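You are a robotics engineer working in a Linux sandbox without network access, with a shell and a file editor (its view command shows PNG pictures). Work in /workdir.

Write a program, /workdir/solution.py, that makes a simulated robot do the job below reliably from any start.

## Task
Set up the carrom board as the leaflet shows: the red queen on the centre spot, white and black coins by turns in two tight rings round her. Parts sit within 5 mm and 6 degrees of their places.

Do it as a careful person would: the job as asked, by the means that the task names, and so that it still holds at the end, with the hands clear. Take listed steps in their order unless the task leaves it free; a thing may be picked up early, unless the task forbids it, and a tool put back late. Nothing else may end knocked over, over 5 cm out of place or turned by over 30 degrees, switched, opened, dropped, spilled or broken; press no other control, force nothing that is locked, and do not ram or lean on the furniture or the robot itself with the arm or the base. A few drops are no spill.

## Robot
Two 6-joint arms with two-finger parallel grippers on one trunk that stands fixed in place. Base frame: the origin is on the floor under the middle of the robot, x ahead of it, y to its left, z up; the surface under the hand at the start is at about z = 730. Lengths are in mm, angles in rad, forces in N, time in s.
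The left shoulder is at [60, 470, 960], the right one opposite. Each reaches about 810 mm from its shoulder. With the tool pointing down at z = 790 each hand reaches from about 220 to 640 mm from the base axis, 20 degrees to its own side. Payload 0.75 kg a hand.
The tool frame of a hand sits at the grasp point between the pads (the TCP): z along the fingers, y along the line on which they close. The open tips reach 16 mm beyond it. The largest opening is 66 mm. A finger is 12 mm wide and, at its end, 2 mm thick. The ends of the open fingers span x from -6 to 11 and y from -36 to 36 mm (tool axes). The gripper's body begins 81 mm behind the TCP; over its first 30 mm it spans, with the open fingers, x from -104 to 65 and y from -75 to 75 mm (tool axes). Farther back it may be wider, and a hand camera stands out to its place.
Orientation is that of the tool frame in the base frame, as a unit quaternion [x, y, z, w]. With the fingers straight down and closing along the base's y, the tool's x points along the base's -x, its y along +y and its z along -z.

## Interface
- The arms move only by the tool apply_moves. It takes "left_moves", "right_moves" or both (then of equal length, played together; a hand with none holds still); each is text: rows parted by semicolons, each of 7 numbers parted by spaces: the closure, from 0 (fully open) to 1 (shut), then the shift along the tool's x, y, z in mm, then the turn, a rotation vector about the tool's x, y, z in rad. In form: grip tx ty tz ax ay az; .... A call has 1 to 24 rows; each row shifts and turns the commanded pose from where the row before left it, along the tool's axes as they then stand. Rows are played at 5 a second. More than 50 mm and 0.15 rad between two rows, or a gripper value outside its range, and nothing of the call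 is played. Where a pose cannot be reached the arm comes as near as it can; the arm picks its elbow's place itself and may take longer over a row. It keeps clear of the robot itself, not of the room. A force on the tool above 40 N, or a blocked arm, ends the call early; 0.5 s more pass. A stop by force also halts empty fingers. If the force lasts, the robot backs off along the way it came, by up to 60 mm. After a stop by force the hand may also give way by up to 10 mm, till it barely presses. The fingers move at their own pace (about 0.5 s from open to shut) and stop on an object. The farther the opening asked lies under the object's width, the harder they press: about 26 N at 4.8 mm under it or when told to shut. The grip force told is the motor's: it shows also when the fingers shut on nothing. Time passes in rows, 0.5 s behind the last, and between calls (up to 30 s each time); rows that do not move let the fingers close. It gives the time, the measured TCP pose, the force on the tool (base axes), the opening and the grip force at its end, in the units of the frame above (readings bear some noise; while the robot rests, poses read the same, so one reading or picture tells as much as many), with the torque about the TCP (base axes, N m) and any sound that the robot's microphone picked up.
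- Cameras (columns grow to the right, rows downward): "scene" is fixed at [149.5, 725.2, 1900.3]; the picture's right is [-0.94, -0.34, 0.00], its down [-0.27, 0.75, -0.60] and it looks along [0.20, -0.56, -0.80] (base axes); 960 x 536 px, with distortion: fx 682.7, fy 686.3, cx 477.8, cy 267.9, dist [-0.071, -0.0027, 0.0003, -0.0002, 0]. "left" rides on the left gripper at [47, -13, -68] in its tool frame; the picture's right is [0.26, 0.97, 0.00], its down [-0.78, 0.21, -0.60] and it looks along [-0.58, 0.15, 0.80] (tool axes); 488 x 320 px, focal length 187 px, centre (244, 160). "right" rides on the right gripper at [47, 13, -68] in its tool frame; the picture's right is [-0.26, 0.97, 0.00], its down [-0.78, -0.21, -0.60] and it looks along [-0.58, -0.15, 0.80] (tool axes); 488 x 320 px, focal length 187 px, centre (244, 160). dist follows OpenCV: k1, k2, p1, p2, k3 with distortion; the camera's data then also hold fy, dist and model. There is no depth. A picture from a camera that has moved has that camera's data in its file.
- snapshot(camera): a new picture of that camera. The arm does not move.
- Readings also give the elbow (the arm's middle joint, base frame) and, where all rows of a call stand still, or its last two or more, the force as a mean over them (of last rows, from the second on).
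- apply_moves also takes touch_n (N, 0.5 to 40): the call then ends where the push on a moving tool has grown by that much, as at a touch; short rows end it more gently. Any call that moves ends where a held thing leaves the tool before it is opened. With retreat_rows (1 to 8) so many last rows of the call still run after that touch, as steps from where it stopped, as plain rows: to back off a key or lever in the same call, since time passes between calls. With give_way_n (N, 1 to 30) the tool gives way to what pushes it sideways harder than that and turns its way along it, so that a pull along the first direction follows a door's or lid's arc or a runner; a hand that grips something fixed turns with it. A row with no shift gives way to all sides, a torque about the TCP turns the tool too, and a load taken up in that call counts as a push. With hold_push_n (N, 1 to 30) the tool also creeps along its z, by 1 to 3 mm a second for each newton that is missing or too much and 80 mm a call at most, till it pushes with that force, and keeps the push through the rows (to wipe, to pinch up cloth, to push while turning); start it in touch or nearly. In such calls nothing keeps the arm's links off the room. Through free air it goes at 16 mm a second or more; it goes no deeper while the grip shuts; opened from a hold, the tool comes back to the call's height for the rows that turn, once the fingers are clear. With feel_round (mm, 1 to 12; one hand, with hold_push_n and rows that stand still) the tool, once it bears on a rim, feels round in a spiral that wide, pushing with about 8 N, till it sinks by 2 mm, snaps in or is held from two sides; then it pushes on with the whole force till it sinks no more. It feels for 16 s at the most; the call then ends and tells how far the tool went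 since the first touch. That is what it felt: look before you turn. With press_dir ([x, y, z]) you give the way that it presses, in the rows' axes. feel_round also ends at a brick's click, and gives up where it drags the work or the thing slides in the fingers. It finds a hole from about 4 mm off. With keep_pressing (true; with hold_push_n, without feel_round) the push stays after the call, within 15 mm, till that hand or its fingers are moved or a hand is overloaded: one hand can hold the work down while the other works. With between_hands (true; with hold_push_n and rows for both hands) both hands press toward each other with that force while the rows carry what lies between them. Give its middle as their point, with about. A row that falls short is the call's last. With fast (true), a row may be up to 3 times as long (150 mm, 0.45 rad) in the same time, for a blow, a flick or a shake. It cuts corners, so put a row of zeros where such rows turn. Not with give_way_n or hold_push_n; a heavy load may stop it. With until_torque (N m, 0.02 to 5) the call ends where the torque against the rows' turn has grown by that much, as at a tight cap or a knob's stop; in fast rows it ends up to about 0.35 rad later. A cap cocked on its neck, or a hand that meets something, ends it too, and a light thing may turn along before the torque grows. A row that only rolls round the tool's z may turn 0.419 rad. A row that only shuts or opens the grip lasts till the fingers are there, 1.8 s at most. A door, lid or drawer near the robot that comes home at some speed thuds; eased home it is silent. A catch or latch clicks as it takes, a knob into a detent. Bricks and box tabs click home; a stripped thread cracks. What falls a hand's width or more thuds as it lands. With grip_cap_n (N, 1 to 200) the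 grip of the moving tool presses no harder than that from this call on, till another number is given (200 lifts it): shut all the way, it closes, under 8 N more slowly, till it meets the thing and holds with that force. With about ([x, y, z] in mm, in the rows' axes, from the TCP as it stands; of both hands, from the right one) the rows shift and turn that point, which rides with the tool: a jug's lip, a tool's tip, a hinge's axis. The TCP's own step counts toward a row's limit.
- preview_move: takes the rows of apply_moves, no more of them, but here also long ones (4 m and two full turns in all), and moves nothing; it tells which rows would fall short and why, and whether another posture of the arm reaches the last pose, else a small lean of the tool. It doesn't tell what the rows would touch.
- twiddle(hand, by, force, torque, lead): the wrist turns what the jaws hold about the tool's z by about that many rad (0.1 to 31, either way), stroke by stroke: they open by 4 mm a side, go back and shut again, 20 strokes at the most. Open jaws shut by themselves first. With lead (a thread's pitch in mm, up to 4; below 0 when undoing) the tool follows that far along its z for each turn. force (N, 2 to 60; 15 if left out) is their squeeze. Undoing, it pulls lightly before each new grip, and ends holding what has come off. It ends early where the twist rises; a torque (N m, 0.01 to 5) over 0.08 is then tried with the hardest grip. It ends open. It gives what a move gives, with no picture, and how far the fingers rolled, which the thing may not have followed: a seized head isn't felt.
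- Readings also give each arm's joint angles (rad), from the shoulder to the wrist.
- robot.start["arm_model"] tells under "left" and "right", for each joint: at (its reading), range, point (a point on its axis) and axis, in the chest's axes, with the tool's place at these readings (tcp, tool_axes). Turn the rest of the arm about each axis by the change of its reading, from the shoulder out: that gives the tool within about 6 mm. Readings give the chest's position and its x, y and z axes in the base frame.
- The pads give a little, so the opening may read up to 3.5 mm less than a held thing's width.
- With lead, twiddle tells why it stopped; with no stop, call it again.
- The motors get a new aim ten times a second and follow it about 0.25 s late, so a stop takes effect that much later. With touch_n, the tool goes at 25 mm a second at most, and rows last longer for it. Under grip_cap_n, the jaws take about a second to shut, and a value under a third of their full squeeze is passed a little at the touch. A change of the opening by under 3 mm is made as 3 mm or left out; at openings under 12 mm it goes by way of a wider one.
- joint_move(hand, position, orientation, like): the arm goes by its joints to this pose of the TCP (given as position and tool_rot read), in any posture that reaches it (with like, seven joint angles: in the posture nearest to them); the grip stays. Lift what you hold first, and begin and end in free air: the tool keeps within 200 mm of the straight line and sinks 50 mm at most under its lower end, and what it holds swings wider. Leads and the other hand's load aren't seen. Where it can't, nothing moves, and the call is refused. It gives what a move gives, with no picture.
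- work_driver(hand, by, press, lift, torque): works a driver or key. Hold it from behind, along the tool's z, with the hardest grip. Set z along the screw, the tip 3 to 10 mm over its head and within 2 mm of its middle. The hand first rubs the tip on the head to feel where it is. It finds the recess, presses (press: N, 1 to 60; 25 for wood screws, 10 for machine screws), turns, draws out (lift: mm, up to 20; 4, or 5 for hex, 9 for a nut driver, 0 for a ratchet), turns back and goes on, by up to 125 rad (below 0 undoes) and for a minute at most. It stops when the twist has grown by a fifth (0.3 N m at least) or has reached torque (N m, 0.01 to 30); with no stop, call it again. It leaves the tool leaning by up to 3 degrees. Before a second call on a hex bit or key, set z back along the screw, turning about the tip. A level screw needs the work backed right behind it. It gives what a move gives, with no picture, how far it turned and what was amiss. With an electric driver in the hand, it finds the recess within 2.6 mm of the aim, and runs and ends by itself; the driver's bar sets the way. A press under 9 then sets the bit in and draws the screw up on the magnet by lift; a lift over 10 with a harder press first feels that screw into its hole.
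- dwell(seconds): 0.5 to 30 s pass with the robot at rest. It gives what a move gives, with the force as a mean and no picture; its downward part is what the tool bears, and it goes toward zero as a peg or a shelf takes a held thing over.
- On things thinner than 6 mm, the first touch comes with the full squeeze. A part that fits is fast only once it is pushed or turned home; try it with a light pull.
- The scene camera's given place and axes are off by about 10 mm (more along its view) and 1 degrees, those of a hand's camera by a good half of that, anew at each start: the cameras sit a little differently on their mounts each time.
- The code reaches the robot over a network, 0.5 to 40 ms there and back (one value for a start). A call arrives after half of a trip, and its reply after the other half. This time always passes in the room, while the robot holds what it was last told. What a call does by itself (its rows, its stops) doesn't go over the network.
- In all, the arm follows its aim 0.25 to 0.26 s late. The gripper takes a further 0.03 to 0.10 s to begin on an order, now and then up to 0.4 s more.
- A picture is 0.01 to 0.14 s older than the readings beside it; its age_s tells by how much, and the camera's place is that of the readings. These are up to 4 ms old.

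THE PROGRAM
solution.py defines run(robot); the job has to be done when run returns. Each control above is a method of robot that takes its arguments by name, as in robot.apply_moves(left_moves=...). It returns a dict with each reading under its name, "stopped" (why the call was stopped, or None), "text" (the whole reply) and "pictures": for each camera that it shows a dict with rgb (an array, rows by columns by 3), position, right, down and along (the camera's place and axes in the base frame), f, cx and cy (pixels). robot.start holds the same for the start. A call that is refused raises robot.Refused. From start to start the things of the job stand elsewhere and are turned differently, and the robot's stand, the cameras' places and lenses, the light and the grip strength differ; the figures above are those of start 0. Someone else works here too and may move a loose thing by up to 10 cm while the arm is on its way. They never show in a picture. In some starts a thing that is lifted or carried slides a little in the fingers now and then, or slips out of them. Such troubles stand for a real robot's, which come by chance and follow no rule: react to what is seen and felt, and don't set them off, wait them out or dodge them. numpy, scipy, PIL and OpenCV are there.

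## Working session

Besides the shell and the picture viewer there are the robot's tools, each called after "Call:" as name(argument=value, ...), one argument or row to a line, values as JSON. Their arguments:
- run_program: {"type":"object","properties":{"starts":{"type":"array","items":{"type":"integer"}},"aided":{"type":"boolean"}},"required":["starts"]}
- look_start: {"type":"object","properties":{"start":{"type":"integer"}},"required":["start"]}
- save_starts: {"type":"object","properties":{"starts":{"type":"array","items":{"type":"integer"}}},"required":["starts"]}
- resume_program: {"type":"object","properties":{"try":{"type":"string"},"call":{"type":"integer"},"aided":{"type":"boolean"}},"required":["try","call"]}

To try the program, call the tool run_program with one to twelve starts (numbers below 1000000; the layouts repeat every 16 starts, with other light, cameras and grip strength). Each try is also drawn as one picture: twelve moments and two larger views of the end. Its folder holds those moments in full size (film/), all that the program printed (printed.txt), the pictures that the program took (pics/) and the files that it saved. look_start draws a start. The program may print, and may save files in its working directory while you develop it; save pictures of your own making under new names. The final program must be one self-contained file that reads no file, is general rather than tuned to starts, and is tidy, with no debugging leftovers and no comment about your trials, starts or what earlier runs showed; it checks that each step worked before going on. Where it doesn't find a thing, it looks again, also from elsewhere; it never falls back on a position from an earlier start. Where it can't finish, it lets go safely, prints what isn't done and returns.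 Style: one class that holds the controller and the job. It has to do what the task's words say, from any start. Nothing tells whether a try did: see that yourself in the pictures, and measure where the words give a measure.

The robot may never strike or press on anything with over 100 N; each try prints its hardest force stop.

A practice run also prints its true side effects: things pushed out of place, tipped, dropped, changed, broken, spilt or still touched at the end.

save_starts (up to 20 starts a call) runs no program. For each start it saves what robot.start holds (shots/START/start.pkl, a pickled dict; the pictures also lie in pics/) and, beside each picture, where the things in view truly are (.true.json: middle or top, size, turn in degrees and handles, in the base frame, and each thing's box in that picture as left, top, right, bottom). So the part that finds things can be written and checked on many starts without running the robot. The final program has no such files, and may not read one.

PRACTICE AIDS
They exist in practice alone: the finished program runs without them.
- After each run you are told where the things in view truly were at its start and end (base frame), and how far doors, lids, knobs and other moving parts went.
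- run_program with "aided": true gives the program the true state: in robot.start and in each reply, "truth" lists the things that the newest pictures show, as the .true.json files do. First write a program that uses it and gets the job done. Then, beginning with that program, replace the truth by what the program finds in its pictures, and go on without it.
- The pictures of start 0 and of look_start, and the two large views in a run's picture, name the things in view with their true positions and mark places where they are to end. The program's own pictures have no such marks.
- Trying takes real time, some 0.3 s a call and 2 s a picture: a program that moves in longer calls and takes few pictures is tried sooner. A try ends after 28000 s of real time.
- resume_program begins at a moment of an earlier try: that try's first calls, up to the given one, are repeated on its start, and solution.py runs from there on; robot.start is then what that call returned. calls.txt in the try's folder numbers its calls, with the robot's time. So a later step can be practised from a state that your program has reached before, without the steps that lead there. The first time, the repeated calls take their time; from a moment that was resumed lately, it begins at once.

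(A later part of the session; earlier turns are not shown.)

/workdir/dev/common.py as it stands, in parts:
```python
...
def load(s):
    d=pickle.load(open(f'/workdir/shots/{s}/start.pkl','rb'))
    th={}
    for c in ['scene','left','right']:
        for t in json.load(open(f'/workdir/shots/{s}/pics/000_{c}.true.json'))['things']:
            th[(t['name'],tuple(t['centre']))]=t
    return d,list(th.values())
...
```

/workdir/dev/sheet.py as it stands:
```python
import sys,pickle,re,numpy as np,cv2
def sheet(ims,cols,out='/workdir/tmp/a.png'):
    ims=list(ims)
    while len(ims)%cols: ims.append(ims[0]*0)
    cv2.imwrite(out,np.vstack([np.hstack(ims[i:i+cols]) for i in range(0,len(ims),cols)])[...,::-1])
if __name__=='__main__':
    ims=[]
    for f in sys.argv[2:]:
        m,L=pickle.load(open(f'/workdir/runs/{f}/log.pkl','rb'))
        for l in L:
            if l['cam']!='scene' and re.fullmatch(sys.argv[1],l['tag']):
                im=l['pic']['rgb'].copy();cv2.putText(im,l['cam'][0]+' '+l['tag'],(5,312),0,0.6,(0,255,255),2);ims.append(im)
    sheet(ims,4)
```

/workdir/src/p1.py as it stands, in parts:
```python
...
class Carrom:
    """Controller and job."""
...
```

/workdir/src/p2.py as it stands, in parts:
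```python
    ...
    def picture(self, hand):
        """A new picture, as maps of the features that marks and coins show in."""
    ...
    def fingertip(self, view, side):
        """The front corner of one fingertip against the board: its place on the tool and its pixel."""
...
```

View /workdir/tmp/b.png

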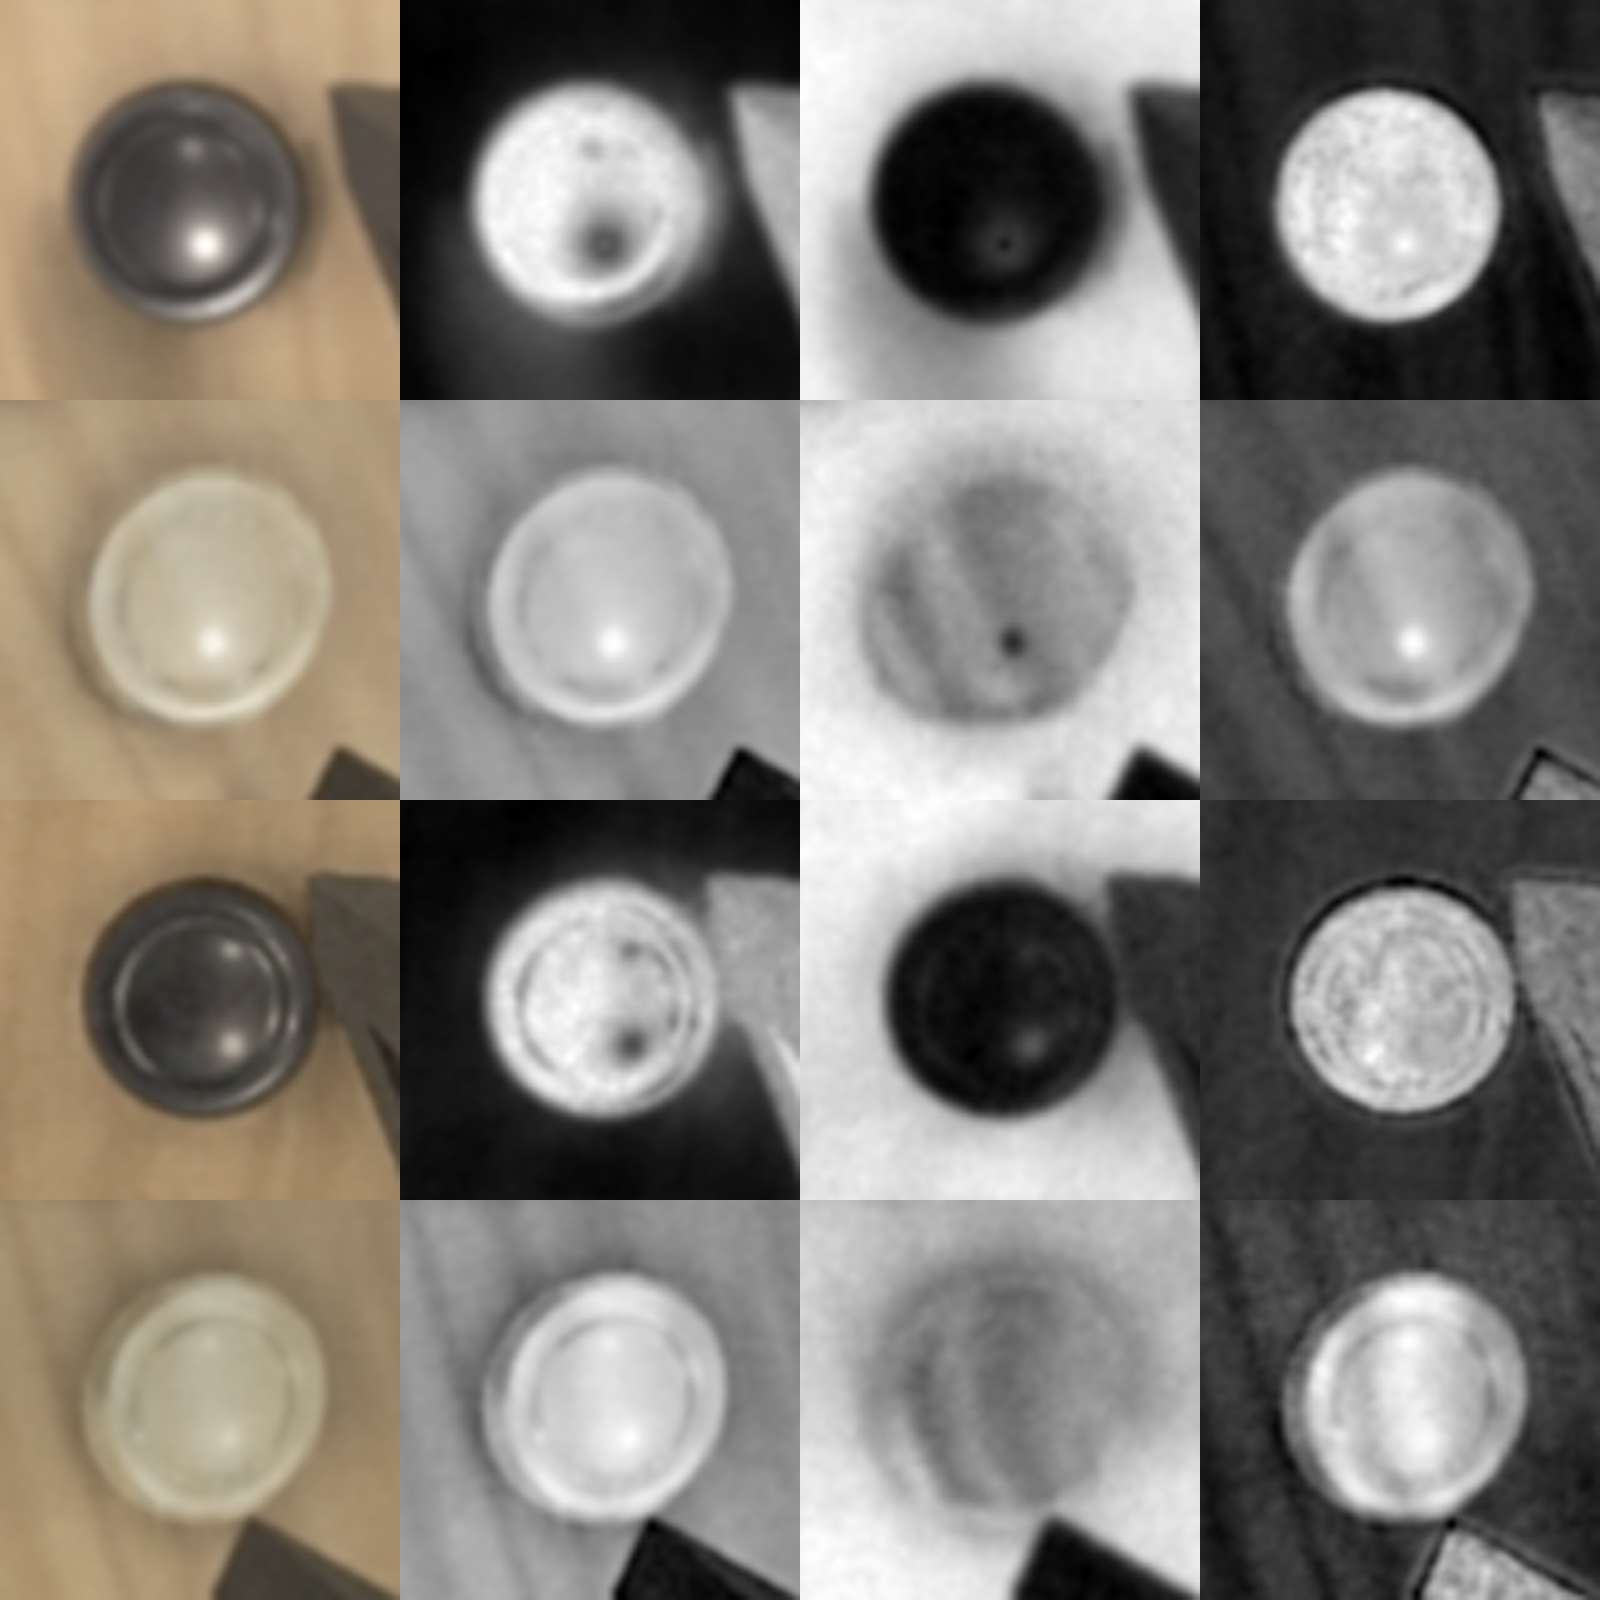

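```bash
cd /workdir/src && cat > t2.py <<'EOF'
import sys,pickle,time
sys.path.insert(0,'../dev')
exec(open('p1.py').read()+open('p2.py').read())
from sheet import sheet
np.set_printoptions(precision=2,suppress=True,linewidth=180)
class R: pass
ims=[]
for s in (6,1):
    m,L=pickle.load(open(f'../runs/005_start{s}/log.pkl','rb'))
    r=R();r.start=pickle.load(open(f'../shots/{s}/start.pkl','rb'));c=Carrom(r)
    for h in ('right','left'):
        for tag in('cal66','cal44','cal24'):
            l=[l for l in L if l['cam']==h and l['tag']==tag][0]
            c.reading=l['last'];r.snapshot=lambda camera:{'pictures':{camera:l['pic']}}
            v=c.picture(h)
            for sd in(-1,1):
                p,u=c.fingertip(v,sd)
                g=u+np.stack(np.meshgrid(*[np.arange(-16,16,0.1)]*2),-1)
                im=cv2.remap(l['pic']['rgb'],g.astype(np.float32),None,cv2.INTER_CUBIC)
                im=(255*(im/255.)**0.6).astype(np.uint8);cv2.drawMarker(im,(160,160),(0,255,0),0,12);ims.append(im)
sheet(ims,6)
EOF
python3 t2.py
```

```text
(no output)
```

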